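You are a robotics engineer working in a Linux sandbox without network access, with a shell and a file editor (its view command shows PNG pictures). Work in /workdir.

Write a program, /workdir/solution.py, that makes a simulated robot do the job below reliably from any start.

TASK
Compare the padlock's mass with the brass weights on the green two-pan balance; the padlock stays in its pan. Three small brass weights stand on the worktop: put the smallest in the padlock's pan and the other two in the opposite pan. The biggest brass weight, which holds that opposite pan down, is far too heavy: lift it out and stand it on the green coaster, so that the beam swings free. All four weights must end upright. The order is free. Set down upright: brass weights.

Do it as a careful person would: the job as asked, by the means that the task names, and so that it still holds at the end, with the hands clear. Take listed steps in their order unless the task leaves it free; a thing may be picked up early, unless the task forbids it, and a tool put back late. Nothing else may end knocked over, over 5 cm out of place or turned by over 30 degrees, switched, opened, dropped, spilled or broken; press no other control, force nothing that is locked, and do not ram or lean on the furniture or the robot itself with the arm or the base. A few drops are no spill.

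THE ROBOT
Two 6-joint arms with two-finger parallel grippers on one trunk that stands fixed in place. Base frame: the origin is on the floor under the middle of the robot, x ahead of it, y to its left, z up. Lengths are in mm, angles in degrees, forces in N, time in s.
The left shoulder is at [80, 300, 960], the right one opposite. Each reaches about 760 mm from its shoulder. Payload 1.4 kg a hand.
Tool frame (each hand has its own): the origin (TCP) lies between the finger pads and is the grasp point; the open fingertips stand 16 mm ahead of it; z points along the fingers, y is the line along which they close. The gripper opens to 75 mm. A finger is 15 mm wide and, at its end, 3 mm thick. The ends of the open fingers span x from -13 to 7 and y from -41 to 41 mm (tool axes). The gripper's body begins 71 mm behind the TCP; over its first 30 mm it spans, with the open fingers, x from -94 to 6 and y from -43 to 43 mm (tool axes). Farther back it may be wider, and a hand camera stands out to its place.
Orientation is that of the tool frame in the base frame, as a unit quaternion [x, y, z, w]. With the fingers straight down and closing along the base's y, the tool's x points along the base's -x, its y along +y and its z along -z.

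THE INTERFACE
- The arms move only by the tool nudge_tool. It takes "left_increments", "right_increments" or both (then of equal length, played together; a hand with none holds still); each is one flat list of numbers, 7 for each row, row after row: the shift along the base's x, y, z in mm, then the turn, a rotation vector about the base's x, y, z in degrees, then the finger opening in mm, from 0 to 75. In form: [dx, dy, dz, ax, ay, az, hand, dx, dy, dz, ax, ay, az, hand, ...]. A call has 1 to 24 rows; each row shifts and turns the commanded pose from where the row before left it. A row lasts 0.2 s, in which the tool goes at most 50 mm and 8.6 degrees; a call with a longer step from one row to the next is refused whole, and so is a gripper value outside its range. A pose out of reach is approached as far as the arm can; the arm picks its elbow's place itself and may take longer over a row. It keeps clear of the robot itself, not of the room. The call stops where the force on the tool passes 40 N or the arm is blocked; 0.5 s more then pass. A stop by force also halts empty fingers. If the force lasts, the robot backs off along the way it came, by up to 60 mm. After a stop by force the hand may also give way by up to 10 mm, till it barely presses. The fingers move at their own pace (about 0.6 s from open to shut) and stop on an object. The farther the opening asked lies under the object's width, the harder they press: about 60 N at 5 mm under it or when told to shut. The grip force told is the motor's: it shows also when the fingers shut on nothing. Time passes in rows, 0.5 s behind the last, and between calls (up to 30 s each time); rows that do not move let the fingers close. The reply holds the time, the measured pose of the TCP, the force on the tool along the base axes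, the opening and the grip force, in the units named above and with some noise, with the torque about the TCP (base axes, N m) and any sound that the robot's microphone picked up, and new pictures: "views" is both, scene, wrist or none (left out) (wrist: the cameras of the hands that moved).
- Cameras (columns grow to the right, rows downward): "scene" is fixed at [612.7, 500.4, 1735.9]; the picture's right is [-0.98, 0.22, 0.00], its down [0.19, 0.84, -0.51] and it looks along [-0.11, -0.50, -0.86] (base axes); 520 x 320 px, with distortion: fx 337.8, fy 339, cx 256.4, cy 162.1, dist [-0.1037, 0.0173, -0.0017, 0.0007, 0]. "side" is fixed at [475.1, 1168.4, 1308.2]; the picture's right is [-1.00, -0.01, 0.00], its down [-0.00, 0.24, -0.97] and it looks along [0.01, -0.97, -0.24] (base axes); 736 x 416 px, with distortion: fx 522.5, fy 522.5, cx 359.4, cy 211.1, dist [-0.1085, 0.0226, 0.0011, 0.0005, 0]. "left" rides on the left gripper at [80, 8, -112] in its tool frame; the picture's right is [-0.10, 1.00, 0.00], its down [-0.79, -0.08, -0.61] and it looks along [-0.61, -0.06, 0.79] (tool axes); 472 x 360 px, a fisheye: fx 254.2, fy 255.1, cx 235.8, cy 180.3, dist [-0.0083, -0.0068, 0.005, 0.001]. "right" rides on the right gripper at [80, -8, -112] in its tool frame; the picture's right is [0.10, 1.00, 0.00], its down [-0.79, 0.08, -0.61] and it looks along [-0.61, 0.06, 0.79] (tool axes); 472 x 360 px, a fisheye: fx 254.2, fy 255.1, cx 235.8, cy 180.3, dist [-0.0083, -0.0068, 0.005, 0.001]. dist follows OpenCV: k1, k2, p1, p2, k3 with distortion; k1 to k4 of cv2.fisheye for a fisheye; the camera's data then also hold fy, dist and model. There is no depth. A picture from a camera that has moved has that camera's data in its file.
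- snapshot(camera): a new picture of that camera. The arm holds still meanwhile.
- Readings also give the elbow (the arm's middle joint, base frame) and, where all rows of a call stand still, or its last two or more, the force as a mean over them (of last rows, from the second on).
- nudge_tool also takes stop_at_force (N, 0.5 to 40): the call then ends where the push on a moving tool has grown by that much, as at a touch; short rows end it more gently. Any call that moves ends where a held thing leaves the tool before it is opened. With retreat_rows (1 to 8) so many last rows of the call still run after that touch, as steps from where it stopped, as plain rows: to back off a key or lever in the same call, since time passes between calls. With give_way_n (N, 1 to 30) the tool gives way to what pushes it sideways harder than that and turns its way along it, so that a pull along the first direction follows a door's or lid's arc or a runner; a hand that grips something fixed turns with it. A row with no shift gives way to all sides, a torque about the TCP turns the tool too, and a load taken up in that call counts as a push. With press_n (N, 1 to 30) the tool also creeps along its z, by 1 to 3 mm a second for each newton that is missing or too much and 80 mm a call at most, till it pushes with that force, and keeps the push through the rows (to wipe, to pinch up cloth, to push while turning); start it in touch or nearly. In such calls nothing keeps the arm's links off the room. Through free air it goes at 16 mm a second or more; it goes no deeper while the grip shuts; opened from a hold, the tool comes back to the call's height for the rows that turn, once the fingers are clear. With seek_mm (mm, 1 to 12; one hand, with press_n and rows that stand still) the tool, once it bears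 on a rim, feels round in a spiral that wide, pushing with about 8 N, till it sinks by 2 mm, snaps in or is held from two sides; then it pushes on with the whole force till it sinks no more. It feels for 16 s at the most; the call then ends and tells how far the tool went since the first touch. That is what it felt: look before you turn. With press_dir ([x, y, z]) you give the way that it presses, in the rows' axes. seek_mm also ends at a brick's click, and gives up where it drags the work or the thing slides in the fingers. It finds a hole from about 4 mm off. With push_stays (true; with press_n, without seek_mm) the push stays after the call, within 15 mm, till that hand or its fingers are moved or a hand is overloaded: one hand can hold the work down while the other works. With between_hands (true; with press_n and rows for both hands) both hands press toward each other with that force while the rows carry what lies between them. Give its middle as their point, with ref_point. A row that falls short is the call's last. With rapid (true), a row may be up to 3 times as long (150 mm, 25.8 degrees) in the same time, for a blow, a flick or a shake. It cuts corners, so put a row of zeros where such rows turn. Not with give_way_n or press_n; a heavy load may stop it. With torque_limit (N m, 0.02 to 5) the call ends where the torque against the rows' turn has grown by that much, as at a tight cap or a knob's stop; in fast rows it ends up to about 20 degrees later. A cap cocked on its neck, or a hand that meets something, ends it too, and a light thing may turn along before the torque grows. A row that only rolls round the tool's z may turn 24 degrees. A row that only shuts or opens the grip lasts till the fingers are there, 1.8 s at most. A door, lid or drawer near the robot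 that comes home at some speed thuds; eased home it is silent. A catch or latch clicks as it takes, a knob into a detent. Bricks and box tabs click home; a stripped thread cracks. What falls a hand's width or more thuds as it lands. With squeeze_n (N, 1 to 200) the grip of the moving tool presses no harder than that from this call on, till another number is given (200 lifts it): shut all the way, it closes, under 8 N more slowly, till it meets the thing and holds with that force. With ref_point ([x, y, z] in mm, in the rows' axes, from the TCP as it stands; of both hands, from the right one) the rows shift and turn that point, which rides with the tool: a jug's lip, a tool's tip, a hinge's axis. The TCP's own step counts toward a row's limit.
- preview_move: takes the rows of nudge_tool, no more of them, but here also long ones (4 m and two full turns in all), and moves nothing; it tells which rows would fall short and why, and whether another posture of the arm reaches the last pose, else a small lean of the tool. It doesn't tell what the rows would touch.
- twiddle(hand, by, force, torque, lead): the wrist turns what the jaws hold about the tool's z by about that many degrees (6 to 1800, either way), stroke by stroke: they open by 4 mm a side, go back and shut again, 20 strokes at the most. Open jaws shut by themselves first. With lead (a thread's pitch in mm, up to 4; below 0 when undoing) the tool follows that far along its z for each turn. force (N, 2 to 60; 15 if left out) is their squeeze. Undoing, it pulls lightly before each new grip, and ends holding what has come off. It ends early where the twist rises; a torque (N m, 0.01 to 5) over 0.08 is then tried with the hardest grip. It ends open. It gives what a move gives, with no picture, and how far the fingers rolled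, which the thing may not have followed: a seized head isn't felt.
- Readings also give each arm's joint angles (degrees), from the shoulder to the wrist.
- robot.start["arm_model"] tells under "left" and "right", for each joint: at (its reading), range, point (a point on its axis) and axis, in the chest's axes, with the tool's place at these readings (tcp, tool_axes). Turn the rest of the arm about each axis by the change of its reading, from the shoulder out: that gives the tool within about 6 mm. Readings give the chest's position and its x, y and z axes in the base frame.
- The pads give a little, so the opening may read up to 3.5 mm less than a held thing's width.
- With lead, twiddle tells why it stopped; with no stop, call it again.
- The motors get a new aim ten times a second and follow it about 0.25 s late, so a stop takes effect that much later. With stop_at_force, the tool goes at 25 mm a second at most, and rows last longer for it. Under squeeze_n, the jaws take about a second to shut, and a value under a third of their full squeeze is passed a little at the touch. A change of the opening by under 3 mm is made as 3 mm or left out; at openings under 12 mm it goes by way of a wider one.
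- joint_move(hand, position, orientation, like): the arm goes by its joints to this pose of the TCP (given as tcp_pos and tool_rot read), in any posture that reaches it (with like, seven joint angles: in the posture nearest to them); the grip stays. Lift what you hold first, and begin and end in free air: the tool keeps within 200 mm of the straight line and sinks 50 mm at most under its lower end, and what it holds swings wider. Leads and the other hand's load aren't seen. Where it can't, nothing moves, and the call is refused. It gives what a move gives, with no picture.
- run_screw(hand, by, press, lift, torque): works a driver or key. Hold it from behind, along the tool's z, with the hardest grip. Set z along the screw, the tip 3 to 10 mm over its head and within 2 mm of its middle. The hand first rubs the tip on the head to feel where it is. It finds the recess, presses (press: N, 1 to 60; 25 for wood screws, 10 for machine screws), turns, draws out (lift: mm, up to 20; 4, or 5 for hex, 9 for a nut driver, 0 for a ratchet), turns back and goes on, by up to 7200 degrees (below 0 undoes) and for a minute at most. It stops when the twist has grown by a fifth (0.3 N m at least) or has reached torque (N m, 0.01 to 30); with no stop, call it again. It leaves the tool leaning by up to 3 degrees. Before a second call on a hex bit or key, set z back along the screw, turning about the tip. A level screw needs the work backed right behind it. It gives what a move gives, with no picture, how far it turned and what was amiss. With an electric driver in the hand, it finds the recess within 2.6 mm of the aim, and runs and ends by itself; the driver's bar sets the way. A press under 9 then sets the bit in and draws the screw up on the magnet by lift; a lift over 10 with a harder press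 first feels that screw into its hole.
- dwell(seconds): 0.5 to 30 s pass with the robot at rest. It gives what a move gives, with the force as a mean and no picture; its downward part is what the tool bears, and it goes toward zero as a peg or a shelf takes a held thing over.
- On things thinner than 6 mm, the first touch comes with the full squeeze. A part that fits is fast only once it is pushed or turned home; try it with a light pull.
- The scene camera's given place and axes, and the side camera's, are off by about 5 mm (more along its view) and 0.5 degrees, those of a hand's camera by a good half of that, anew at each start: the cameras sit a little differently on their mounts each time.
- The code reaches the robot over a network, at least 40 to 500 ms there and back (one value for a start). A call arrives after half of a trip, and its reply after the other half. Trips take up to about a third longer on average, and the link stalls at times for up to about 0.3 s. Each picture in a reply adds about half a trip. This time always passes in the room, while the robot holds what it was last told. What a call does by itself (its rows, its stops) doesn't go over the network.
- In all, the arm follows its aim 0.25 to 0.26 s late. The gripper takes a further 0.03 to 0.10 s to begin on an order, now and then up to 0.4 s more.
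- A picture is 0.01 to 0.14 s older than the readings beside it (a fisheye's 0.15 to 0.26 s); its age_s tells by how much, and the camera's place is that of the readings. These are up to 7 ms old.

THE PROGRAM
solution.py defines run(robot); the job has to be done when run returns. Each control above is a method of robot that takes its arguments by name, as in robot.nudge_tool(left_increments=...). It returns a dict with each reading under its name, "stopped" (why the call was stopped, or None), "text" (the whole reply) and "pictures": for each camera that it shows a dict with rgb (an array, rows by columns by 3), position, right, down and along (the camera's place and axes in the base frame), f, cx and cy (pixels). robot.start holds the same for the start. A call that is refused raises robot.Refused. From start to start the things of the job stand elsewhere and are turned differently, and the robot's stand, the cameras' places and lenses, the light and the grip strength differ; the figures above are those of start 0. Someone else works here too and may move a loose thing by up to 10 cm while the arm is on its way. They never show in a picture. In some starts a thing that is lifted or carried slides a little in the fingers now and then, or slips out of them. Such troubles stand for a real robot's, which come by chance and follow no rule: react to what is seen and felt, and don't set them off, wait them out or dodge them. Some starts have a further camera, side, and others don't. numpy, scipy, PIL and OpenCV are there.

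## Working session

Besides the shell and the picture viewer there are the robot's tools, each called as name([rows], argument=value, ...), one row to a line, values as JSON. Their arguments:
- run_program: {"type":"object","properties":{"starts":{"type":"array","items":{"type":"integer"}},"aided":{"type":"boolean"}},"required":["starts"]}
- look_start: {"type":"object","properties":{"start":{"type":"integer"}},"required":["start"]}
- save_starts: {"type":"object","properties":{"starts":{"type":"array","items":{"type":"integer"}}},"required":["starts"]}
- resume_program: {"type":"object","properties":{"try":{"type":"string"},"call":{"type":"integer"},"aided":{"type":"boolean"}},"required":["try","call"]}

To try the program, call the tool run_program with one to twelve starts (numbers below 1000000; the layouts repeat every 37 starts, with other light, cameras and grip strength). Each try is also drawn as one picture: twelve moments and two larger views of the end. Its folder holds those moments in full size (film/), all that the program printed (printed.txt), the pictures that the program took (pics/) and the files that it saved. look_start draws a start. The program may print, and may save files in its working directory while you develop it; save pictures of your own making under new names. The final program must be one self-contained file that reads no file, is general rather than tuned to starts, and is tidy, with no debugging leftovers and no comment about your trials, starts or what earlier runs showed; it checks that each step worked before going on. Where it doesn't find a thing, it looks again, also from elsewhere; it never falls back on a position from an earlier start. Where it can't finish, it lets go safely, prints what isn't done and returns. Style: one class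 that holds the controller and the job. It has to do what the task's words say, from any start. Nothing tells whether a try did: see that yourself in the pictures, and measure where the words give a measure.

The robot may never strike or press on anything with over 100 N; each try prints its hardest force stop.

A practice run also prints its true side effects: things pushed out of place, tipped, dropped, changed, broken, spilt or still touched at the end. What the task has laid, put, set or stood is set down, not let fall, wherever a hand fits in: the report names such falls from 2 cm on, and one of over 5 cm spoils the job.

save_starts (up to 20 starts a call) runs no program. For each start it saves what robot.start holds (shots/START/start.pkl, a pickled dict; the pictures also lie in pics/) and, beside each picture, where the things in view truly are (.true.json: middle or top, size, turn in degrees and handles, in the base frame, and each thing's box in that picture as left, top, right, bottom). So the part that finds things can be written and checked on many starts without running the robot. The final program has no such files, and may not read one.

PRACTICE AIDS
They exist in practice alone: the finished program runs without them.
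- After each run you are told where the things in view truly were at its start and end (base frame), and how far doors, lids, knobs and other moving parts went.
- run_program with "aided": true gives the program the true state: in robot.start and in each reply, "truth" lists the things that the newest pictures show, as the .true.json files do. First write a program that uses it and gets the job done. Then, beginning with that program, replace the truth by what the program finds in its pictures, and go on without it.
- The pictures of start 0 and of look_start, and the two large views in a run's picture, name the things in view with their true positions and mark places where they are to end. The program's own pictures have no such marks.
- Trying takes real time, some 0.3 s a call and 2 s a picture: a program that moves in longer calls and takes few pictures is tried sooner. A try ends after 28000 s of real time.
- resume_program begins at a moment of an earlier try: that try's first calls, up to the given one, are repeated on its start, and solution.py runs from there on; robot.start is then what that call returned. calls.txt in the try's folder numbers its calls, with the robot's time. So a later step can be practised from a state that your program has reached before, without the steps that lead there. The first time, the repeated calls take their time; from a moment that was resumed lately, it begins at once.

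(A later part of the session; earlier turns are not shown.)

```bash
cd /workdir; sed -n 760,1100p src.py; cat dev/hook.py; cat dev/build.sh; cat dev/lg.sh; cat dev/lk.py; cat dev/sub.py
```

```text
                        options.append((merit - detour - lean / 8 - grip.tilt / 100, hand, grip, support))
        if not options:
            raise RuntimeError(f"neither hand reaches the {weight.grams} g weight and its place")
        return max(options, key=lambda option: option[0])[1:]

    def goal_side(self, weight):
        return PANS.get(weight.goal) or np.sign(self.coaster[1])

    def rise(self, weight):
        """How far a weight has to go straight up; a pan follows it to its upper stop."""
        follows = PAN_LEVEL + PAN_TRAVEL - self.level(weight.on) if weight.on in PANS else 0
        return 6 + follows

    def travel(self, hand, tcp, axes):
        """Go to a pose, drawing back from the balance on the way where that is needed."""
        start = self.pose(hand)
        height = max(start[0][2], tcp[2])
        backs = []
        for point, frame in (start, (tcp, axes)):
            ahead = unit((point - self.shoulder(hand)) * [1, 1, 0])
            point = point - ahead * max(0, point[0] - FRONT_EDGE - 20) / ahead[0]
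            backs.append((np.r_[point[:2], height], frame))
        envelope = self.envelope(hand, max(hand.opening, self.reading[hand.name + "_width"]), self.load(hand))
        obstacles, best = self.obstacles(), None
        for stops in ([], backs[:1], backs[1:], backs):
            route = [start, *stops, (tcp, axes)]
            poses = [(a + share * (b - a), turn(share * turn_vector(b_axes @ a_axes.T)) @ a_axes)
                     for (a, a_axes), (b, b_axes) in zip(route, route[1:]) for share in np.linspace(.1, 1, 10)]
            room = min(self.clearance(envelope, obstacles, poses), 25) - 2 * len(stops)
            if (best is None or room > best[0]) and all(self.reaches(hand, *pose) for pose in poses[4:-1:5]):
                best = room, route
        if best is None:
            raise RuntimeError(f"the {hand.name} hand has no way to its next pose")
        for pose in best[1][1:]:
            self.move(hand, *pose, speed=20 if hand.held else 30)

    # ------------------------------------------------------------------ the job

    def park(self, hand):
        if not hand.parked:
            self.travel(hand, np.array([370., 350 * hand.side, 1050]), tool_axes(35, 8 * hand.side))
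            hand.parked = True

    def take_turn(self, hand):
        for other in self.hands:
            if other is not hand:
                self.park(other)

    def missing(self):
        names = [f"{weight.grams} g weight" for weight in self.weights if weight.on is None]
        return names + [name for name in ("balance", "coaster", "padlock") if getattr(self, name) is None]

    def survey(self):
        """Look over the worktop with both hands, and from further places while something is missing."""
        rounds = [[(480, 160, 1110, 50, -15), (465, 180, 1070, 30, -10)],
                  [(520, 60, 1120, 50, -5), (470, 40, 1050, 30, -20)],
                  [(540, 300, 1110, 50, -35), (500, 330, 1040, 35, -15)]]
        for lookouts in rounds:
            for hand in self.hands:
                self.take_turn(hand)
                for x, y, z, tilt, azimuth in lookouts:
                    self.travel(hand, np.array([x, y * hand.side, z], float), tool_axes(tilt, azimuth * hand.side))
                    view = self.look(hand, swinging=tilt > 40)
                    if view.registered:
                        self.scan_worktop(view)
                        if tilt > 40:
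                            self.scan_pan(view, hand.name + " pan")
                if not self.missing() and all(h.registered for h in self.hands):
                    return
        raise RuntimeError("not found: " + ", ".join(self.missing() or ["the balance from both hands"]))

    def scan_pan(self, view, name):
        """Seek in a pan what is missing: at first, the big weight if it is down, else the padlock."""
        if self.padlock is None and self.level(name) > PAN_LEVEL:
            self.find_padlock(view, name)
        for weight in self.weights:
            if weight.on is None and (weight.goal or weight.grams == 500 and self.level(name) < PAN_LEVEL):
                self.find_in_pan(view, weight, name)

    def sight(self, hand, weight, high):
        """Look at the weight to be picked up; if it is gone from its place, see where it went."""
        view, noted = self.look(hand), weight.place
        if high and view.registered and weight.on not in PANS:
            self.scan_worktop(view)
        if weight.on and np.linalg.norm(weight.place - noted) < 20 and self.track(view, weight):
            return
        if weight.on in PANS:
            found = self.find_in_pan(view, weight, weight.on)
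        else:
            found = weight.on and np.linalg.norm(weight.place - noted) >= 20
        if not found:
            weight.on = None
        raise RuntimeError(f"the {weight.grams} g weight is not where it was")

    def pick(self, hand, weight, stance):
        self.take_turn(hand)
        self.set_fingers(hand, weight.size + GRIP_GAP)
        self.travel(hand, *self.grip_pose(weight, self.foot(weight), stance, RAMP[0]))
        self.sight(hand, weight, high=True)
        stance = self.plan_grip(hand, weight, [stance.tilt]).get(stance.tilt, stance)
        hand.way_out = stance
        for height in RAMP[1:-1]:
            self.move(hand, *self.grip_pose(weight, self.foot(weight), stance, height), speed=15)
            self.sight(hand, weight, high=False)
        self.move(hand, *self.grip_pose(weight, self.foot(weight), stance, 2), speed=8)
        for _ in range(4):
            self.sight(hand, weight, high=False)
            target = self.grip_pose(weight, self.foot(weight), stance)[0]
            error = (self.pose(hand)[0] - target) @ turn(np.radians(stance.azimuth) * UP)
            if np.linalg.norm(error / [2.5, 2, 1.6]) < weight.size ** .5 / 4:
                break
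            self.trim(hand, target, 1.2)
        foot, rise = self.foot(weight), self.rise(weight)
        self.set_fingers(hand, 0)
        if not -4.2 < self.reading[hand.name + "_width"] - weight.size < 1.5:
            weight.on = None
            self.set_fingers(hand, weight.size + GRIP_GAP)
            raise RuntimeError(f"the fingers didn't close on the {weight.grams} g weight")
        tcp, axes = self.pose(hand)
        hand.hold = (foot - tcp) @ axes * [1, 0, 1], axes.T
        hand.held, weight.on = weight, "hand"
        self.move(hand, tcp + (rise + 4) * UP, axes, speed=5)
        self.withdraw(hand, RAMP[1])

    def withdraw(self, hand, height):
        """Back out along the ramp on which the hand came in."""
        tcp, axes = self.pose(hand)
        stance, hand.way_out = hand.way_out, None
        self.move(hand, tcp + height * (UP - stance.slope * heading(stance.azimuth)), axes, speed=12)

    def setting_pose(self, hand, stance, height):
        """The pose that brings the held weight's lowest point to its spot, or height up the ramp."""
        axes, (foot, _) = tool_axes(stance.tilt, stance.azimuth), hand.hold
        lowest = (np.vstack(self.load(hand)) @ axes[2]).min()
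        tcp = np.r_[stance.place - (axes @ foot)[:2], self.level(stance.on) - lowest]
        return tcp + height * (UP - stance.slope * heading(stance.azimuth)), axes

    def choose_setting(self, hand, support):
        """The stance that sets the held weight down most safely and nearly upright."""
        up = hand.hold[1][:, 2]
        upright = np.degrees(np.arctan2(-up[0], -up[2]))
        settings = self.plan_setting(hand, hand.held, support, upright + np.array([0, 4, -4, 8, -8, 12, 16, 20]))
        if not settings:
            raise RuntimeError(f"the {hand.name} hand can't set the weight on the {support}")
        return max(settings.values(), key=lambda s: s.merit - abs(s.tilt - upright) / 6)

    def put(self, hand, support):
        weight = hand.held
        self.measure_hold(self.look(hand, swinging=weight.grams == 500))
        stance = self.choose_setting(hand, support)
        for _ in range(4):
            self.travel(hand, *self.setting_pose(hand, stance, RAMP[0]))
            view, noted = self.look(hand, swinging=support in PANS), stance.place
            self.measure_hold(view)
            if view.registered:
                self.scan_worktop(view)
            stance = self.choose_setting(hand, support)
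            if np.linalg.norm(stance.place - noted) < 20 and (view.registered or support not in PANS):
                break
        else:
            raise RuntimeError(f"no clear sight of the {support}")
        hand.way_out = stance
        self.move(hand, *self.setting_pose(hand, stance, RAMP[1]), speed=15)
        self.measure_hold(self.look(hand))
        target, axes = self.setting_pose(hand, stance, 0)
        self.move(hand, target + 11 * UP, axes, speed=10)
        self.trim(hand, target + 10 * UP, 2.5)
        self.lower(hand, target, axes, support)
        tcp, axes = self.pose(hand)
        hand.held, weight.on, weight.place = None, support, (tcp + axes @ hand.hold[0])[:2]
        self.set_fingers(hand, weight.size + RELEASE_GAP)
        self.move(hand, self.pose(hand)[0] + 10 * UP, axes, speed=6)
        self.withdraw(hand, 50)
        view = self.look(hand, swinging=support in PANS)
        if not self.track(view, weight):
            weight.on = None
            raise RuntimeError(f"the {weight.grams} g weight doesn't stand where it was put")

    def lower(self, hand, target, axes, support):
        """Ease the held weight down until a firm support stops it, or a raised pan gives a little."""
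        yields = support in PANS and self.level(support) > PAN_LEVEL - PAN_TRAVEL + 5
        self.glide(hand, target + UP, axes, speed=4)
        behind = 0.
        for _ in range(10):
            height = self.pose(hand)[0][2]
            if behind > 5 or height < target[2] - (2 if yields else 12):
                return
            self.send(hand, [np.r_[-1.5 * UP, 0, 0, 0]] * 2 + [np.zeros(6)])
            behind = max(0, behind + 3 - 1.3 * (height - self.pose(hand)[0][2]))

    def recover(self):
        """Bring the hands clear after a failed step, standing a held weight on the worktop first."""
        for hand in self.hands:
            if hand.way_out:
                self.withdraw(hand, 70)
            if hand.held:
                self.put(hand, "worktop")

    def prepare(self):
        for hand in self.hands:
            tcp, _ = self.pose(hand)
            self.move(hand, np.r_[tcp[:2], WORKTOP + 75], tool_axes(15, 0))
        for name in ("scene", "side"):
            if self.balance is None and name in self.robot.start["pictures"]:
                self.find_balance(self.new_view(self.robot.start["pictures"][name]))

    def undone(self):
        return [weight for weight in self.weights if weight.goal is None or weight.on != weight.goal]

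    def run(self):
        self.prepare()
        failures = []
        while self.undone() and len(failures) < 10:
            try:
                self.recover()
                if self.missing():
                    self.survey()
                opposite, = set(PANS) - {self.padlock.on}
                for weight in self.weights:
                    weight.goal = {500: "coaster", 20: self.padlock.on}.get(weight.grams, opposite)
                weight = self.undone()[0]
                hand, grip, support = self.plan(weight)
                self.pick(hand, weight, grip)
                self.put(hand, support)
            except (RuntimeError, self.robot.Refused) as trouble:
                failures.append(str(trouble))
                print(trouble)
        self.recover()
        for hand in self.hands:
            self.park(hand)
        for weight in self.undone():
            print(f"Not done: the {weight.grams} g weight is not in its place ({failures[-1]}).")


def run(robot):
    Weighing(robot).run()


# ---- dev hook
import pickle, copy, sys, time, traceback
def run(robot):
    np.set_printoptions(precision=1, suppress=True, linewidth=200)
    out = open('log.txt', 'w'); looks = []; depth = [0]; goods = []
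    def log(*a): out.write(' ' * depth[0] + ' '.join(str(x) for x in a).replace('  ', ' ').replace('[ ', '[') + '\n'); out.flush()
    def tr(s):
        T = {}
        for q in s.reading.get('truth', []) or []:
            if 'size' in q and 'weight' in q['name']: T[q['name'].split()[0]] = (*q['centre'][:2], q['foot_top_z'][0], q['tilt'])
        return ' '.join(f"{k}:{','.join(str(int(x)) for x in v)}" for k, v in T.items())
    def wrap(name, after=None, before=None):
        f = getattr(Weighing, name)
        def g(s, *a, **k):
            if before: log(name, before(s, *a, **k)); depth[0] += 1
            n = len(goods)
            try: r = f(s, *a, **k)
            except Exception as e:
                if before: log('!!', name, repr(e))
                raise
            finally:
                if before: depth[0] -= 1
            if after: log(name, after(s, r, goods[n:], *a, **k))
            return r
        setattr(Weighing, name, g)
    f0 = Weighing.fit
    def fit(s, *a, **k):
        r = f0(s, *a, **k); goods.append(round(float(r.good), 2)); return r
    Weighing.fit = fit
    s0 = Weighing.send; N = [0]
    def send(s, hand, steps, **o):
        N[0] += 1
        try: s0(s, hand, steps, **o)
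        finally:
            r = s.reading
            if o.get('views'): looks.append((N[0], hand.name, r, copy.deepcopy({k: v for k, v in vars(s).items() if k not in ('robot', 'reading')})))
            else: log(f"#{N[0]} {r['t']:.0f}s", sys._getframe(1).f_code.co_name, hand.name[0], len(steps), s.pose(hand)[0], 'w', r[hand.name + '_width'], 'f', np.array(r[hand.name + '_force']).round(), r['stopped'] or '', r['text'].partition('sound')[2][:60])
    Weighing.send = send
    st = lambda x: x and f"t{x.tilt:.0f} az{x.azimuth:.0f} sl{x.slope} m{x.merit:.1f}"
    W = lambda s: ' '.join(f"{w.grams}:{w.on}{w.place if w.on else ''}" for w in s.weights)
    wrap('look', lambda s, r, g, h, **k: f"#{N[0]} {h.name[0]} {r.registered} {max(g or [0])}/{len(g)} sh{h.shift} sk{np.degrees(turn_vector(h.skew))} sw{s.balance[3] if s.balance is not None else 0:.1f} T {tr(s)}")
    wrap('scan_worktop', lambda s, r, g, v: f"{g} {W(s)} c{s.coaster}")
    wrap('track', lambda s, r, g, v, w: f"{r} {g} {w.grams} {w.place} shz{v.hand.shift[2]:.1f}")
    wrap('find_in_pan', lambda s, r, g, v, w, n: f"{r} {g} {w.grams} {w.place}")
    wrap('measure_hold', lambda s, r, g, v: f"{g} {v.hand.hold[0]} up{np.degrees(np.arctan2(-v.hand.hold[1][0,2],-v.hand.hold[1][2,2])):.1f}")
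    wrap('plan', lambda s, r, g, w: f"{w.grams} {r[0].name} {st(r[1])} {r[2]} bal{s.balance}")
    wrap('choose_setting', lambda s, r, g, *a: f"{st(r)} {r.place}")
    wrap('pick', None, lambda s, h, w, x: f"{h.name} {w.grams}")
    wrap('put', None, lambda s, h, x: f"{h.name} {x}")
    wrap('lower', None, lambda s, h, t, *a: f"{t}")
    wrap('survey', None, lambda s: '')
    wrap('trim', None, lambda s, h, t, *a: f"{t}")
    wrap('move', None, lambda s, h, t, *a, **k: f"{t}")
    try: Weighing(robot).run()
    except Exception: log(traceback.format_exc()); raise
    finally: pickle.dump((robot.start, looks), open('log.pkl', 'wb'))
cd /workdir; cat src.py dev/hook.py > solution.py; python -m py_compile solution.py
# lg.sh RUN : condensed log
grep -v '^ *move \|^ *trim \|set_fingers\|scan_work' /workdir/runs/$1/log.txt | sed 's/ T .*//; s/ f \[.*//; s/^ *//' 
"""lk.py RUN cols scale crop call... : montage of looks with the noted models drawn"""
import sys,glob,pickle,numpy as np,cv2
sys.path.insert(0,'/workdir');sys.path.insert(0,'/workdir/dev');from src import *;from mont import mont
np.set_printoptions(precision=1,suppress=True,linewidth=170)
def load(run):
    return pickle.load(open(glob.glob(f'/workdir/runs/{run}/log.pkl')[-1],'rb'))
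def state(D,n):
    import copy
    start,L=D;_,name,rep,vs=[l for l in L if l[0]==n][0]
    j=Weighing.__new__(Weighing);vars(j).update(copy.deepcopy(vs));j.robot=Record(start=start);j.reading=rep;j.send=lambda *a,**k:None
    return j,[h for h in j.hands if h.name==name][0]
def pic(j,v,sols,S,box=None):
    im=cv2.resize(np.clip(v.rgb[:,:,::-1],0,255).astype(np.uint8),None,fx=S,fy=S,interpolation=cv2.INTER_CUBIC)
    for sol in sols:
        for p in j.trace(v,[sol],j.outline(v,[sol],3))[1]: cv2.circle(im,tuple(((p+.5)*S).astype(int)),1,(0,255,0),-1)
    im=im[::-1,::-1]
    if box: im=im[int(box[1]*S):int(box[3]*S),int(box[0]*S):int(box[2]*S)]
    return im.copy()
if __name__=='__main__':
    D=load(sys.argv[1]);S=float(sys.argv[3]);box=eval(sys.argv[4]);ims=[]
    for n in map(int,sys.argv[5:]):
        j,h=state(D,n);v=j.look(h,False)
        sols=j.balance_solids(j.balance)+[moved(weight_solid(w.size),j.foot(w)) for w in j.weights if w.on not in(None,'hand')]
        if h.held: sols.append(moved(j.load(h),v.origin,v.axes))
        im=pic(j,v,sols,S,box);cv2.putText(im,str(n),(5,18),0,.6,(0,255,255),1);ims.append(im)
    cv2.imwrite('/workdir/dev/m.png',mont(ims,int(sys.argv[2])))
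def sub(*pairs,fn='/workdir/src.py'):
    s=open(fn).read()
    for a,b in zip(pairs[::2],pairs[1::2]):
        assert s.count(a)==1,(s.count(a),a)
        s=s.replace(a,b)
    open(fn,'w').write(s)
def method(name,text,fn='/workdir/src.py'):
    import re
    s=open(fn).read()
    m=re.search(r'(    @staticmethod\n)?    def '+name+r'\(.*?\n(?=\n    (def|@static|# ---)|\n\ndef )',s,re.S)
    open(fn,'w').write(s[:m.start()]+text.strip('\n')+'\n'+s[m.end():])
```

```bash
cd /workdir; ls runs; cut -c1-190 runs/008_start2/log.txt | sed -n 1,175p
```

```text
003_start0
004_start1
005_start11
005_start17
005_start2
005_start24
005_start3
005_start8
006_start11
006_start3
007_start2
008_start2
move [397.6 297.6 975. ]
 #1 2s glide l 8 [396.7 297.1 973.4] w 74.9 f [0. 0. -2.] 
move [396.4 -297.5 975. ]
 #2 4s glide r 8 [395.6 -297.4 973. ] w 74.9 f [1. -1. -1.] 
survey 
 move [370. -350. 1050.]
  #3 7s glide r 8 [370.5 -350.3 1051.5] w 74.9 f [3. 0. 2.] 
 move [480. 160. 1110.]
  #4 10s glide l 13 [481.5 161.5 1110.6] w 74.9 f [-2. 2. -2.] 
 look #5 l True 0.64/6 sh[-8.8 6.6 4. ] sk[-0.8 0.5 2.7] sw16.0 T 20:554,89,900,0 100:547,-104,900,0 50:596,-126,900,0 500:700,-99,980,0
 scan_worktop [0.97, 0.73, 0.95] 500:None 20:worktop[549.  94.4] 100:worktop[542.6 -100.1] 50:worktop[591.6 -121.2] cNone
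 move [465. 180. 1070.]
  #6 14s glide l 8 [465.  177.8 1070.9] w 74.9 f [-5. 1. -4.] 
 look #7 l True 0.66/1 sh[-7.9 5.3 3.9] sk[-0.7 0.4 2.8] sw16.0 T 20:554,89,900,0 100:547,-104,900,0 50:596,-126,900,0 500:700,-99,980,0
 scan_worktop [0.96, 1.0, 0.99, 0.97] 500:None 20:worktop[549.1 94.7] 100:worktop[542.8 -99.6] 50:worktop[591.7 -121. ] c[538.6 292.8]
 move [370. 350. 1050.]
  #8 18s glide l 12 [370.6 350.4 1051.9] w 74.9 f [2. -1. 1.] 
 move [480. -160. 1110.]
  #9 22s glide r 14 [479.7 -159.8 1108.7] w 74.9 f [-3. -3. -3.] 
 look #10 r True 0.66/6 sh[-13.1  7.3 12.1] sk[0.8 -1.7 1.2] sw15.7 T 20:554,89,900,0 100:547,-104,900,0 50:596,-126,900,0 500:700,-99,980,0
 scan_worktop [0.95, 0.76, 0.58, 1.0] 500:None 20:worktop[549.3 96.6] 100:worktop[542.8 -99.6] 50:worktop[591. -120.9] c[542.5 295.5]
 find_in_pan True [0.71] 500 [697.3 -93.4]
 move [465. -180. 1070.]
  #11 25s glide r 8 [464.8 -179.6 1071.6] w 74.9 f [-7. -1. -4.] 
 look #12 r True 0.65/1 sh[-10.6  8.8  9.7] sk[0.4 -1.8 1. ] sw15.7 T 20:554,89,900,0 100:547,-104,900,0 50:596,-126,900,0 500:700,-99,980,0
 scan_worktop [0.95, 0.9, 0.97, 0.98] 500:right pan[697.3 -93.4] 20:worktop[549.2 95.6] 100:worktop[542. -98.2] 50:worktop[591.4 -121.1] c[542.1 294.9]
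plan 500 right t68 az6 sl0.5 m10.3 worktop bal[678.1  5.5  0.  15.7]
pick right 500
 #13 28s set_fingers r 2 [467.5 -178. 1069. ] w 67.1 f [-4. -1. -3.] 
 move [653.1 -98. 1082.8]
  #14 31s glide r 13 [653.8 -98.8 1085.5] w 67.1 f [-4. -2. -2.] 
 look #15 r True 0.57/1 sh[-9.1 4.7 8.4] sk[-0.1 -1.6 1. ] sw15.7 T 20:554,89,900,0 100:547,-104,900,0 50:596,-126,900,0 500:700,-99,980,0
 track True [0.75] 500 [699.4 -93.4] shz9.1
 move [676.1 -95.8 1040.8]
  #16 34s glide r 7 [673.6 -96.3 1034.8] w 67.1 f [-7. -3. -1.] 
 look #17 r True 0.4/1 sh[-7.  5.2 6.8] sk[-0.9 -1.6 0.7] sw15.7 T 20:554,89,900,0 100:547,-104,900,0 50:596,-126,900,0 500:700,-99,980,0
 track True [0.85] 500 [699.8 -93.3] shz7.7
 move [688.3 -94.5 1016.8]
  #18 36s glide r 5 [689.8 -94.5 1019.7] w 67.1 f [-6. -2. -0.] 
 look #19 r True 0.35/1 sh[-12.6  6.  6. ] sk[-0.8 -2.1 1. ] sw15.7 T 20:554,89,900,0 100:547,-104,900,0 50:596,-126,900,0 500:700,-99,980,0
 track True [0.98] 500 [696.1 -94.6] shz7.1
 move [690.6 -95.1 1004.8]
  #20 39s glide r 5 [688.9 -93.9 1002.1] w 67.1 f [-7. -2. -2.] 
 look #21 r True 0.35/1 sh[-10.3  7.8  6.9] sk[-1.2 -2.4 0.6] sw15.7 T 20:554,89,900,0 100:547,-104,900,0 50:596,-126,900,0 500:700,-99,980,0
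 track True [] 500 [696.1 -94.6] shz6.9
 #22 42s set_fingers r 2 [691.2 -92.7 1002. ] w 44.1 f [-2. -1. 1.] 
 move [691.2 -92.7 1043.7]
  #23 45s glide r 15 [684.3 -95.4 1009.1] w 44.1 f [-6. -2. -5.] 
  #24 48s glide r 13 [691.8 -91.8 1033.1] w 44.1 f [-1. -0. -5.] 
  #25 50s glide r 6 [692.8 -92.6 1033.5] w 44.1 f [5. 2. -4.] 
 move [673.9 -94.6 1071.5]
  #26 52s glide r 8 [674.5 -96.2 1065.4] w 44.1 f [8. 3. -4.] 
put right worktop
 look #27 r True 0.51/6 sh[-6.7 5.1 3.8] sk[-0.7 -1.3 0.7] sw-15.9 T 20:554,89,900,0 100:547,-104,900,0 50:596,-126,900,0 500:684,-103,1039,3
 measure_hold [0.79] [17.6 0.4 14.5] up67.2
 choose_setting t67 az31 sl0.5 m10.1 [565.  0.]
 move [505.  -36.1 1062.4]
  #28 58s glide r 16 [502.  -39.9 1071.4] w 44.1 f [3. 1. -5.] 
  #29 59s glide r 3 [503.5 -37.5 1070.2] w 44.1 f [-1. 0. -3.] 
 move [525.1 -24.1 1002.1]
  #30 61s glide r 8 [522.1 -26.5 997.4] w 43.7 f [0. 0. -2.] 
 look #31 r True 0.49/1 sh[-13.3  4.2  4.3] sk[0.1 -2.  0.3] sw-15.9 T 20:554,89,900,0 100:547,-104,900,0 50:596,-126,900,0 500:525,-30,976,1
 measure_hold [0.73] [18.3 0.4 13.6] up66.7
 scan_worktop [0.95, 0.19, 0.84] 500:hand[696.1 -94.6] 20:worktop[545.  89.5] 100:worktop[542. -98.2] 50:worktop[591.4 -121.1] c[538.6 289.8]
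 choose_setting t67 az31 sl0.5 m9.7 [565.  0.]
 move [544.3 -12.7 960.4]
  #32 64s glide r 7 [541. -13.1 959. ] w 43.7 f [-6. -3. -4.] 
 look #33 r True 0.48/1 sh[-13.2  6.3  4.4] sk[0. -1.5 0.2] sw-15.9 T 20:554,89,900,0 100:547,-104,900,0 50:596,-126,900,0 500:549,-14,938,1
 measure_hold [0.73] [18.3 0.4 13.6] up66.7
 move [560.6 -3. 933.4]
  #34 67s glide r 7 [558.8 -3.9 931.5] w 43.7 f [-5. -2. -4.] 
 trim [560.6 -3. 932.4]
 lower [560.6 -3. 922.4]
  #35 69s glide r 6 [562.7 -2.5 926.6] w 43.7 f [1. 0. -3.] 
  #36 70s lower r 3 [562.3 -2.4 925. ] w 43.7 f [1. 2. -3.] 
  #37 71s lower r 3 [562.5 -2.1 921.7] w 43.7 f [0. -0. -2.] 
  #38 72s lower r 3 [563.  -2.1 921. ] w 43.7 f [1. 0. -2.] 
  #39 74s lower r 3 [563.7 -1.3 921. ] w 43.7 f [-0. -0. -2.] 
 #40 75s set_fingers r 2 [574.2  4.4 941.2] w 59.7 f [-0. -0. -1.] 
 move [574.2  4.4 951.2]
  #41 76s glide r 5 [579.4  6.7 972.7] w 59.7 f [-0. -0. -2.] 
  #42 79s glide r 8 [574.3  5.7 957. ] w 59.7 f [-2. 1. 2.] 
 move [552.8  -7.1 1007. ]
  #43 81s glide r 9 [553.  -8.5 1001.1] w 59.7 f [2. 3. -2.] 
 look #44 r True 0.45/1 sh[-13.3  7.1  6.1] sk[-0.2 -1.8 0.4] sw-15.9 T 20:554,89,900,0 100:547,-104,900,0 50:596,-126,900,0 500:572,-5,900,0
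 track False [0.42] 500 [568.6  2. ] shz6.1
 !! put RuntimeError("the 500 g weight doesn't stand where it was put")
survey 
 move [370. -350. 1050.]
  #45 87s glide r 22 [371. -349.5 1053.1] w 59.7 f [-2. 1. -3.] 
 move [480. 160. 1110.]
  #46 90s glide l 14 [481.2 160.7 1107.9] w 74.9 f [-3. 1. -3.] 
 look #47 l True 0.65/6 sh[-9.  7.2 3.4] sk[-1.  0.3 2.9] sw-15.7 T 20:554,89,900,0 100:547,-104,900,0 50:596,-126,900,0 500:572,-5,900,0
 scan_worktop [0.84, 0.97, 0.98, 0.94] 500:worktop[567.2  0.3] 20:worktop[545.  89.5] 100:worktop[542. -99.5] 50:worktop[591.1 -121. ] c[538.6 289.8]
 move [465. 180. 1070.]
  #48 94s glide l 8 [464.  177.6 1071.3] w 74.9 f [-4. 0. -3.] 
 look #49 l True 0.66/1 sh[-9.  4.6 4.1] sk[-0.7 0.3 2.8] sw-15.7 T 20:554,89,900,0 100:547,-104,900,0 50:596,-126,900,0 500:572,-5,900,0
 scan_worktop [0.99, 0.78, 0.97, 1.0, 0.96] 500:worktop[567.6  0.4] 20:worktop[548.7 94.7] 100:worktop[542.1 -99.3] 50:worktop[591.2 -120.9] c[537.9 292.6]
plan 500 left t40 az-31 sl0.5 m11.8 coaster bal[678.1  5.5  0. -15.7]
pick left 500
 #50 96s set_fingers l 2 [463.9 175.1 1072. ] w 67.1 f [-4. 1. -4.] 
 move [535.  19.6 1007.1]
  #51 99s glide l 12 [535.3  20.6 1009.5] w 67.1 f [-5. 4. -2.] 
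 look #52 l True 0.57/1 sh[-4.5 8.4 -0.8] sk[-0.7 0.7 2.7] sw-15.7 T 20:554,89,900,0 100:547,-104,900,0 50:596,-126,900,0 500:572,-5,900,0
 scan_worktop [0.15, 0.23, 0.98, 0.74, 1.0] 500:worktop[567.6  0.4] 20:worktop[548.7 94.7] 100:worktop[541.9 -99.8] 50:worktop[590.9 -121.7] c[537.9 292.6]
 track True [0.54] 500 [568.3 -0. ] shz0.1
 move [553.8  8.5 965.1]
  #53 102s glide l 7 [553.6  9.1 960.8] w 67.1 f [1. 0. 2.] 
 look #54 l True 0.36/1 sh[-4.2 8.5 -2.4] sk[-0.7 0.8 2.8] sw-15.7 T 20:554,89,900,0 100:547,-104,900,0 50:596,-126,900,0 500:572,-5,900,0
 track True [0.55] 500 [569.  -0.3] shz-1.0
 move [564.8  2.2 941.1]
  #55 105s glide l 5 [563.7  1.8 943.7] w 67.1 f [-5. 3. -2.] 
 look #56 l True 0.35/1 sh[-2.8 8.6 -2.2] sk[-0.4 1.5 2.4] sw-15.7 T 20:554,89,900,0 100:547,-104,900,0 50:596,-126,900,0 500:572,-5,900,0
 track False [0.45] 500 [569.  -0.3] shz-2.2
 !! pick RuntimeError('the 500 g weight is not where it was')
move [535.  19.7 1012.5]
 #57 109s glide l 12 [537.3  19.7 1005.7] w 67.1 f [2. -1. -1.] 
 #58 110s glide l 3 [535.  19.8 1014.2] w 67.1 f [2. -1. -2.] 
survey 
 move [480. 160. 1110.]
  #59 113s glide l 11 [478.5 159.7 1113.3] w 67.1 f [4. -1. 2.] 
 look #60 l True 0.66/6 sh[-10.1  4.1  2.6] sk[-0.6 0.3 3.1] sw-15.7 T 20:554,89,900,0 100:547,-104,900,0 50:596,-126,900,0 500:572,-5,900,0
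 scan_worktop [0.75, 1.0, 0.97] 500:worktop[567.3  0.4] 20:worktop[548.7 94.7] 100:worktop[542. -99.7] 50:worktop[591.3 -121.2] c[537.9 292.6]
 move [465. 180. 1070.]
  #61 116s glide l 8 [464.6 180.1 1070.2] w 67.1 f [-3. 1. -3.] 
 look #62 l True 0.66/1 sh[-8.4 5.4 4.3] sk[-0.7 0.3 2.8] sw-15.7 T 20:554,89,900,0 100:547,-104,900,0 50:596,-126,900,0 500:572,-5,900,0
 scan_worktop [0.99, 0.81, 0.97, 0.99, 0.96] 500:worktop[567.6  0.5] 20:worktop[549.1 94.9] 100:worktop[542.3 -99.4] 50:worktop[591.4 -121.1] c[538.5 293.1]
plan 500 left t40 az-31 sl0.5 m11.8 coaster bal[678.1  5.5  0. -15.7]
pick left 500
 #63 119s set_fingers l 2 [466.4 181.4 1072. ] w 67.1 f [-5. 1. -1.] 
 move [534.9  19.8 1007.1]
  #64 122s glide l 12 [533.5  22. 1007.4] w 67.1 f [-5. 4. -3.] 
 look #65 l True 0.56/1 sh[-4.4 8.6 -0.9] sk[-0.7 0.8 2.7] sw-15.7 T 20:554,89,900,0 100:547,-104,900,0 50:596,-126,900,0 500:572,-5,900,0
 scan_worktop [0.19, 0.17, 0.99, 0.72, 1.0] 500:worktop[567.6  0.5] 20:worktop[549.1 94.9] 100:worktop[542.3 -100. ] 50:worktop[591.2 -121.4] c[538.5 293.1]
 track True [0.58] 500 [568.5 -0.2] shz-0.0
 move [554.  8.4 965.1]
  #66 125s glide l 7 [555.2  6.6 967.5] w 67.1 f [-0. 0. 2.] 
 look #67 l True 0.47/1 sh[-3.9 8.4 -1.9] sk[-0.8 0.9 2.6] sw-15.7 T 20:554,89,900,0 100:547,-104,900,0 50:596,-126,900,0 500:572,-5,900,0
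 track True [0.56] 500 [568.7 -0.3] shz-1.1
 move [564.5  2.2 941.1]
  #68 127s glide l 5 [564.2  3.5 937.8] w 67.1 f [-1. -1. 1.] 
 look #69 l True 0.4/1 sh[-4.  5.7 -2.2] sk[-0.6 1.3 2.4] sw-15.7 T 20:554,89,900,0 100:547,-104,900,0 50:596,-126,900,0 500:572,-5,900,0
 track True [0.49] 500 [570.2 -0.9] shz-1.5
 move [571.2 -1.4 929.1]
  #70 130s glide l 5 [573.6 -3.8 935.2] w 67.1 f [0. -1. 1.] 
  #71 131s glide l 4 [568.8 -0.4 922.4] w 67.1 f [-6. 3. -1.] 
 look #72 l True 0.35/1 sh[-5.4 7.8 -1.5] sk[0.2 1.5 2.7] sw-15.7 T 20:554,89,900,0 100:547,-104,900,0 50:596,-126,900,0 500:572,-5,900,0
 track True [0.59] 500 [569.5  1.2] shz-1.9
 trim [571.4  0.2 927.1]
  #73 134s trim l 3 [570.1 -0.6 925.4] w 67.1 f [2. -1. 1.] 
  #74 135s trim l 3 [572.7 -0.3 925.3] w 67.1 f [-7. 4. -2.] 
  #75 136s trim l 3 [570.5  1.7 925.8] w 67.1 f [-2. 1. -2.] 
  #76 137s trim l 3 [573.  -0.8 928.3] w 67.1 f [4. -2. 0.] 
 look #77 l False 0.3/2 sh[-5.4 7.8 -1.9] sk[0.2 1.5 2.7] sw-15.7 T 20:554,89,900,0 100:547,-104,900,0 50:596,-126,900,0 500:572,-5,900,0
 track True [0.64] 500 [569.  0.6] shz-3.0
 #78 140s set_fingers l 2 [572.2 -0.7 926.5] w 43.3 f [4. -3. 0.] 
 move [572.2 -0.7 936.5]
  #79 141s glide l 5 [568.4  1.5 927. ] w 43.3 f [-6. 4. -4.] 
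  #80 143s glide l 6 [564.8  3.4 928.2] w 43.3 f [-2. 2. -6.] 
  #81 145s glide l 6 [569.9  0.8 928. ] w 43.3 f [-0. 0. -4.] 
 move [553.5 10.5 966. ]
  #82 147s glide l 8 [555.8  9.9 955.6] w 43.3 f [5. -3. -5.] 
  #83 148s glide l 4 [553.8 10.4 966.1] w 43.3 f [8. -4. -2.] 
put left coaster
 look #84 l True 0.48/6 sh[-5.2 7.8 -4.5] sk[-0.3 1.1 2.9] sw-15.9 T 20:554,89,900,0 100:547,-104,900,0 50:596,-126,900,0 500:554,7,938,0
 measure_hold [0.68] [20.3 -0.3 17.9] up39.9
 choose_setting t40 az-1 sl0.5 m11.8 [538.5 293.1]
 move [502.6 293.9 1011.9]
  #85 155s glide l 24 [501.8 287.8 1025. ] w 43.3 f [5. -1. -3.] 
  #86 156s glide l 4 [497.7 295. 1011.6] w 43.3 f [1. -0. -3.] 
 look #87 l True 0.55/1 sh[-8.8 11.3 2.2] sk[-0.1 0.7 2.8] sw-15.9 T 20:554,89,900,0 100:547,-104,900,0 50:596,-126,900,0 500:495,287,990,0
 measure_hold [0.67] [20.4 -0.2 18.1] up40.4
 scan_worktop [0.97, 0.96] 500:hand[569.  0.6] 20:worktop[548.8 98. ] 100:worktop[542.3 -100. ] 50:worktop[591.2 -121.4] c[539.6 296.4]
 choose_setting t40 az-0 sl0.5 m11.8 [539.6 296.4]
 move [524.4 296.6 970.2]
```

```bash
cd /workdir; ls runs/008_start2; head -c 1200 runs/008_start2/calls.txt; cut -c1-170 runs/008_start2/log.txt | sed 's/ T .*//' | sed -n 175,420p | grep -v '^ *move \|scan_work'
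```

```text
calls.txt
film
film.png
log.pkl
log.txt
pics
printed.txt
solution.py
1 2.3 s nudge_tool
2 4.5 s nudge_tool
3 7.0 s nudge_tool
4 10.2 s nudge_tool
5 11.0 s nudge_tool
6 14.2 s nudge_tool
7 15.0 s nudge_tool
8 18.2 s nudge_tool
9 21.6 s nudge_tool
10 22.4 s nudge_tool
11 25.3 s nudge_tool
12 26.1 s nudge_tool
13 27.7 s nudge_tool
14 30.9 s nudge_tool
15 31.7 s nudge_tool
16 33.9 s nudge_tool
17 34.7 s nudge_tool
18 36.4 s nudge_tool
19 37.2 s nudge_tool
20 39.0 s nudge_tool
21 39.8 s nudge_tool
22 41.6 s nudge_tool
23 45.2 s nudge_tool
24 48.4 s nudge_tool
25 50.2 s nudge_tool
26 52.4 s nudge_tool
27 53.2 s nudge_tool
28 57.5 s nudge_tool
29 58.8 s nudge_tool
30 60.9 s nudge_tool
31 61.8 s nudge_tool
32 64.0 s nudge_tool
33 64.8 s nudge_tool
34 67.0 s nudge_tool
35 68.8 s nudge_tool
36 70.0 s nudge_tool
37 71.2 s nudge_tool
38 72.3 s nudge_tool
39 73.7 s nudge_tool
40 74.9 s nudge_tool
41 76.5 s nudge_tool
42 78.7 s nudge_tool
43 81.1 s nudge_tool
44 81.9 s nudge_tool
45 87.1 s nudge_tool
46 90.5 s nudge_tool
47 91.3 s nudge_tool
48 93.8 s nudge_tool
49 94.6 s nudge_tool
50 96.3 s nudge_tool
51 99.4 s nudge_tool
52 100.2 s nudge_tool
53 102.4 s nudge_tool
54 103.2 s nudge_tool
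55 105.1 s nudge_tool
56 105.9 s nudge_tool
57 109.1 s nudge_tool
58 110.3   #88 160s glide l 8 [522.2 295.4 970.3] w 43.3 f [-1. -0. -3.] 
 look #89 l True 0.52/1 sh[-8.5 12.8 1.1] sk[-0.1 0.8 2.7] sw-15.9
 measure_hold [0.67] [20.7 -0.2 17.8] up40.8
  #90 163s glide l 8 [541.8 296.9 940.4] w 43.3 f [-5. 1. -5.] 
 trim [543.8 296.5 942.2]
  #91 164s trim l 3 [544.5 296.7 941.7] w 43.3 f [-5. 1. -5.] 
 lower [543.8 296.5 932.2]
  #92 166s glide l 6 [544.7 295.3 935.1] w 43.3 f [-0. 0. -3.] 
  #93 167s lower l 3 [544. 295.3 933.5] w 43.3 f [1. -0. -2.] 
  #94 168s lower l 3 [545.7 295.5 933.5] w 43.3 f [0. 1. -2.] 
  #95 169s lower l 3 [547.2 295.4 933.4] w 43.3 f [2. 1. -1.] 
 #96 170s set_fingers l 2 [559. 295.5 941.4] w 59.3 f [3. -0. -0.] 
  #97 172s glide l 5 [562.5 295. 965.7] w 59.3 f [-4. 1. -2.] 
  #98 174s glide l 6 [560. 296.2 953.3] w 59.3 f [-3. -0. -1.] 
  #99 176s glide l 9 [533.8 295.2 998.9] w 59.3 f [-0. -0. -1.] 
 look #100 l True 0.54/1 sh[-6.7 14.6 1.1] sk[0.4 0.6 2.9] sw-15.9
 track True [0.63] 500 [545. 296.3] shz2.2
plan 20 left t52 az-22 sl0.5 m11.8 left pan bal[678.1  5.5  0. -15.9]
pick left 20
 #101 180s set_fingers l 2 [535.5 297.1 1001.8] w 37.1 f [-1. 1. -2.] 
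  #102 183s glide l 12 [503.1 117.6 995.7] w 37.1 f [-0. 1. 1.] 
 look #103 l True 0.52/1 sh[-6.5 10.3 -0.1] sk[-0.5 0.6 2.8] sw-15.9
 track True [0.97] 20 [551.3 95.8] shz1.4
  #104 186s glide l 7 [525.4 106. 954. ] w 37.1 f [-3. 1. 1.] 
 look #105 l True 0.53/1 sh[-12.1 13.7 -11.8] sk[-1.2 -4.5 4.7] sw-15.9
 track False [0.74] 20 [551.3 95.8] shz-11.8
 !! pick RuntimeError('the 20 g weight is not where it was')
 #106 190s glide l 12 [489.  122. 1010.8] w 37.1 f [-0. 0. -2.] 
survey 
  #107 192s glide l 8 [480.7 160.9 1111.3] w 37.1 f [-5. 1. -4.] 
 look #108 l True 0.66/6 sh[-11.4  5.9 -2.9] sk[-0.4 -1.1 3.3] sw-16.0
 find_in_pan False [0.29] 20 [551.3 95.8]
  #109 195s glide l 7 [465.5 180.2 1071.5] w 37.1 f [-5. 2. -2.] 
 look #110 l True 0.65/1 sh[-7.8 5.7 2.3] sk[-0.5 -0.  2.8] sw-16.0
plan 20 left t52 az-23 sl0.5 m11.8 left pan bal[678.1  5.5  0. -16. ]
pick left 20
 #111 199s set_fingers l 2 [469.2 180.1 1076.8] w 37.1 f [-4. 2. -4.] 
  #112 201s glide l 9 [503.6 116.3 994.4] w 37.1 f [3. -1. 2.] 
 look #113 l True 0.52/1 sh[-6.2 8.6 0.4] sk[-0.8 0.8 2.6] sw-16.0
 track True [0.96] 20 [551.2 93.6] shz1.7
  #114 204s glide l 7 [525.7 104. 955.1] w 37.1 f [0. -0. 2.] 
 look #115 l True 0.49/1 sh[-10.8 13.1 -11.9] sk[-1.8 -4.5 4.4] sw-16.0
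 track False [0.73] 20 [551.2 93.6] shz-11.9
 !! pick RuntimeError('the 20 g weight is not where it was')
 #116 208s glide l 12 [488.8 121. 1011.6] w 37.1 f [4. -2. -0.] 
survey 
  #117 210s glide l 8 [480.7 159.1 1108.3] w 37.1 f [-4. 1. -3.] 
 look #118 l True 0.64/6 sh[-11.5  4.1 -2.1] sk[-0.7 -0.8 3.2] sw-15.7
 find_in_pan False [0.54] 20 [551.2 93.6]
  #119 214s glide l 7 [465.5 180.8 1071.5] w 37.1 f [-4. 1. -4.] 
 look #120 l True 0.64/1 sh[-9.1 4.7 2.8] sk[-0.6 -0.2 2.8] sw-15.7
plan 20 left t52 az-23 sl0.5 m11.8 left pan bal[678.1  5.5  0. -15.7]
pick left 20
 #121 217s set_fingers l 2 [468.  181.5 1076.4] w 37.1 f [-4. 1. -3.] 
  #122 220s glide l 9 [503.4 113.5 995.1] w 37.1 f [4. -2. 1.] 
 look #123 l True 0.51/1 sh[-6.5 8.4 0.1] sk[-1.1 0.7 2.5] sw-15.7
 track True [1.0] 20 [550.3 93.9] shz1.1
  #124 222s glide l 7 [523.9 104.7 957.3] w 37.1 f [0. -0. 2.] 
 look #125 l True 0.49/1 sh[-5.1 8.6 -0.6] sk[-0.5 0.9 2.6] sw-15.7
 track True [0.91] 20 [550.9 93.7] shz0.2
  #126 225s glide l 5 [535.9 100.3 930.3] w 37.1 f [-2. 2. 1.] 
 look #127 l True 0.53/1 sh[-5.7 8.7 -2.9] sk[-0.6 0.  2.9] sw-15.7
 track True [0.78] 20 [554.9 91.9] shz0.2
  #128 228s glide l 6 [547.4 95. 918.4] w 37.1 f [-4. 3. -1.] 
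 look #129 l True 0.42/1 sh[-5.6 8.7 -3.2] sk[-0.8 0.1 3. ] sw-15.7
 track True [0.69] 20 [553.9 92.5] shz-0.6
 #130 230s set_fingers l 2 [549.3 94.7 919. ] w 13.7 f [-4. 1. -0.] 
  #131 232s glide l 5 [548.  95.2 921.8] w 13.7 f [-0. -0. -2.] 
  #132 233s glide l 5 [549.7 94.5 931.9] w 13.7 f [3. -1. -2.] 
  #133 235s glide l 8 [531.2 102. 967.3] w 13.7 f [-0. 0. -3.] 
put left left pan
 look #134 l True 0.51/1 sh[-5.2 10.5 -2.4] sk[-0.4 0.5 3. ] sw-15.7
 measure_hold [0.9] [12.8 -0.4 13.7] up51.7
 choose_setting t52 az-18 sl0.5 m10.3 [651.8 111.5]
  #135 240s glide l 11 [504.6 112.9 1081.3] w 13.7 f [-0. 0. -3.] 
  #136 242s glide l 11 [611.6 125.2 1079.7] w 13.7 f [3. -2. 3.] 
 look #137 l True 0.67/6 sh[-5.8 5.8 -0.3] sk[-0.2 0.6 3.2] sw-15.7
 measure_hold [0.9] [12.8 -0.4 13.5] up52.1
 choose_setting t52 az-18 sl0.5 m10.4 [651.8 111.5]
  #138 246s glide l 7 [629.9 119.1 1038.6] w 13.7 f [-0. -1. 2.] 
 look #139 l True 0.57/1 sh[-5.7 6. -1. ] sk[-0.3 0.6 3.1] sw-15.7
 measure_hold [0.89] [12.6 -0.4 13.8] up51.6
  #140 249s glide l 8 [648.3 112.9 1010.2] w 13.7 f [-8. 3. -2.] 
 trim [648.9 112.8 1008.7]
 lower [648.9 112.8 998.7]
  #141 251s glide l 6 [650.9 112.1 1000. ] w 13.7 f [5. -2. 1.] 
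  #142 252s lower l 3 [652.2 111.8 1000.1] w 13.7 f [8. -3. 2.] 
  #143 254s lower l 3 [652.9 111.1 1000. ] w 13.7 f [8. -2. 2.] 
 #144 255s set_fingers l 2 [652.3 111.5 997.8] w 29.6 f [3. -2. 1.] 
  #145 256s glide l 5 [650.3 111.7 1003. ] w 29.6 f [-6. 2. -2.] 
  #146 259s glide l 9 [627.1 119.3 1050. ] w 29.6 f [1. -1. -2.] 
 look #147 l True 0.64/6 sh[-5.3 6.6 -1.5] sk[-0.3 0.6 3.1] sw-15.7
 track True [0.66] 20 [653.8 109.9] shz-1.8
plan 100 right t64 az23 sl0.5 m11.8 right pan bal[678.1  5.5  0. -15.7]
pick right 100
  #148 266s glide l 20 [369.8 350.2 1056.8] w 29.6 f [2. -1. 0.] 
 #149 267s set_fingers r 2 [372. -350.8 1054.9] w 48.4 f [-0. -0. -1.] 
  #150 270s glide r 16 [496.2 -116.4 996.1] w 48.4 f [-3. -3. -1.] 
 look #151 r True 0.46/1 sh[-12.2  2.5  6.6] sk[0.1 -2.3 0.7] sw-15.7
 !! pick RuntimeError('the 100 g weight is not where it was')
plan 100 right t64 az-2 sl0.5 m10.1 right pan bal[678.1  5.5  0. -15.7]
pick right 100
 #152 274s set_fingers r 2 [497.4 -120.8 996.8] w 48.4 f [-3. -2. -0.] 
  #153 276s glide r 9 [543.7 -68.8 998.7] w 48.4 f [-4. -3. -1.] 
 look #154 r True 0.43/1 sh[-11.4  4.1  5.6] sk[-1.2 -2.3 1.3] sw-15.7
 track True [0.61] 100 [596.6 -66.9] shz7.0
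  #155 279s glide r 7 [568.8 -65.5 956.4] w 48.4 f [-5. -2. 0.] 
 look #156 r True 0.49/1 sh[-11.4  9.1  5.9] sk[-0.6 -1.7 1.3] sw-15.7
 track True [0.63] 100 [596.4 -65.3] shz6.7
  #157 282s glide r 5 [581.4 -63.7 933.8] w 48.4 f [0. 1. 2.] 
 look #158 r True 0.36/1 sh[-16.2  7.9  3.2] sk[0.4 -2.4 2.5] sw-15.7
 track True [0.77] 100 [592.1 -66.3] shz6.9
  #159 284s glide r 5 [582.3 -66.6 918.9] w 48.4 f [-4. -2. 1.] 
 look #160 r False 0.33/2 sh[-16.2  7.9  6.9] sk[0.4 -2.4 2.4] sw-15.7
 track False [0.39] 100 [592.1 -66.3] shz6.9
 !! pick RuntimeError('the 100 g weight is not where it was')
 #161 288s glide r 12 [548.1 -66.3 984.9] w 48.4 f [2. -1. -3.] 
survey 
  #162 293s glide r 20 [370.1 -348. 1055.3] w 48.4 f [-0. 1. -1.] 
  #163 296s glide l 14 [479.3 159. 1106.4] w 29.6 f [-3. 2. -4.] 
 look #164 l True 0.66/6 sh[-8.8 6.7 2.8] sk[-0.8 0.2 2.9] sw-15.8
  #165 300s glide l 8 [465.8 180.4 1073.2] w 29.6 f [-4. -0. -3.] 
 look #166 l True 0.62/1 sh[-8.4 5.6 3.3] sk[-0.7 0.1 2.8] sw-15.8
plan 100 right t60 az-1 sl0.5 m9.2 right pan bal[678.1  5.5  0. -15.8]
pick right 100
  #167 305s glide l 12 [369.  350.6 1051.4] w 29.6 f [3. 0. 3.] 
 #168 306s set_fingers r 2 [370.2 -348.5 1056.1] w 48.4 f [1. 0. -1.] 
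  #169 310s glide r 20 [549.3 -64.3 998.3] w 48.4 f [-3. -2. 1.] 
 look #170 r True 0.46/1 sh[-9.  7.  7.4] sk[0. -0.9 1.6] sw-15.8
 track True [0.75] 100 [598. -65.8] shz8.5
  #171 314s glide r 7 [569.4 -65.1 957.3] w 48.4 f [-1. 0. 2.] 
 look #172 r True 0.53/1 sh[-10.7  7.9  3.8] sk[-1. -3.3 1.3] sw-15.8
 track True [0.57] 100 [600.9 -66.1] shz7.2
  #173 316s glide r 5 [587.1 -65.3 930.9] w 48.4 f [-6. -2. -0.] 
 look #174 r True 0.37/1 sh[-6.4 3.2 4. ] sk[-1.8 -3.1 0.7] sw-15.8
 track True [0.77] 100 [601.3 -70.8] shz6.7
  #175 318s glide r 4 [592.9 -71.2 920.5] w 48.4 f [-1. -1. 2.] 
 look #176 r True 0.4/1 sh[-2.7 2.5 4.3] sk[-2.7 -2.6 0.2] sw-15.8
 track True [0.7] 100 [604.2 -71. ] shz6.5
 #177 320s set_fingers r 2 [596.5 -71.4 920.2] w 24.6 f [-3. -1. 1.] 
  #178 322s glide r 5 [594.6 -73.4 921.6] w 24.6 f [-1. -0. -4.] 
  #179 324s glide r 5 [596.2 -71.3 927.9] w 24.6 f [4. 2. -2.] 
  #180 326s glide r 8 [577.4 -73. 962.1] w 24.6 f [4. 1. -2.] 
put right right pan
 look #181 r True 0.51/1 sh[-10.7  0.9 -2. ] sk[-2.3 -6.7 0.8] sw-15.8
 measure_hold [0.85] [12.4 0.3 18.1] up58.2
 choose_setting t66 az21 sl1.2 m6.2 [668.2 -71.9]
  #182 331s glide r 16 [507.3 -101.2 1116.4] w 24.6 f [1. -0. -3.] 
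  #183 333s glide r 8 [565.5 -110.3 1114.6] w 24.6 f [-5. -1. -4.] 
 look #184 r True 0.57/6 sh[-5.8 3.4 5.1] sk[-1.8 -2.6 -0.1] sw-15.7
 measure_hold [0.88] [12.2 0.4 18.4] up58.1
 choose_setting t62 az16 sl1.2 m9.1 [690.2 -114.2]
  #185 337s glide r 6 [589.5 -143.7 1108. ] w 24.6 f [-4. -1. -3.] 
 look #186 r True 0.6/6 sh[-10.2  6.4  9.3] sk[-0.4 -1.6 0.5] sw-16.0
 measure_hold [0.89] [12.3 0.4 18.4] up58.3
 choose_setting t62 az16 sl0.5 m9.5 [690.2 -114.2]
  #187 341s glide r 11 [659.7 -122.9 1071.5] w 24.6 f [-8. -1. -4.] 
 look #188 r True 0.57/1 sh[-9.3 6.8 7.6] sk[-0.4 -1.7 0.5] sw-16.0
 measure_hold [0.88] [12.2 0.4 18.4] up58.2
  #189 344s glide r 8 [680.4 -118.2 1047.7] w 24.6 f [-3. 0. 0.] 
 trim [680.2 -117.6 1042.3]
  #190 346s trim r 3 [680.3 -117.5 1038.5] w 24.6 f [-8. -2. -4.] 
  #191 347s trim r 3 [681.7 -117.2 1041.4] w 24.6 f [-2. 1. -0.] 
 lower [680.2 -117.6 1032.3]
  #192 348s glide r 6 [680.5 -117.6 1033.6] w 24.6 f [4. 1. -1.] 
  #193 350s lower r 3 [681. -117.4 1033.2] w 24.6 f [-1. 0. -1.] 
  #194 351s lower r 3 [681.2 -117.6 1033.2] w 24.6 f [7. 2. 2.] 
 #195 352s set_fingers r 2 [681.3 -117.5 1032.7] w 40.6 f [-2. -0. -0.] 
  #196 354s glide r 5 [682.7 -117.1 1044.7] w 40.6 f [-4. -2. -3.] 
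  #197 356s glide r 9 [658.3 -125.2 1095.6] w 40.6 f [0. -1. -1.] 
 look #198 r True 0.65/6 sh[-9.  5.6 7.5] sk[-0.3 -1.7 0.5] sw-16.0
 track True [0.82] 100 [690.9 -115.5] shz8.0
plan 50 right t56 az7 sl0.5 m10.9 right pan bal[678.1  5.5  0. -16. ]
pick right 50
 #199 360s set_fingers r 2 [658.4 -125.9 1096.5] w 43.7 f [1. -0. -2.] 
  #200 363s glide r 10 [505. -169.3 1099.5] w 43.7 f [3. 1. 2.] 
  #201 365s glide r 8 [544.5 -127.4 998. ] w 43.7 f [-3. -3. -1.] 
 look #202 r True 0.56/1 sh[-8.6 2.7 8.4] sk[-0.5 -1.1 1.2] sw-16.0
```

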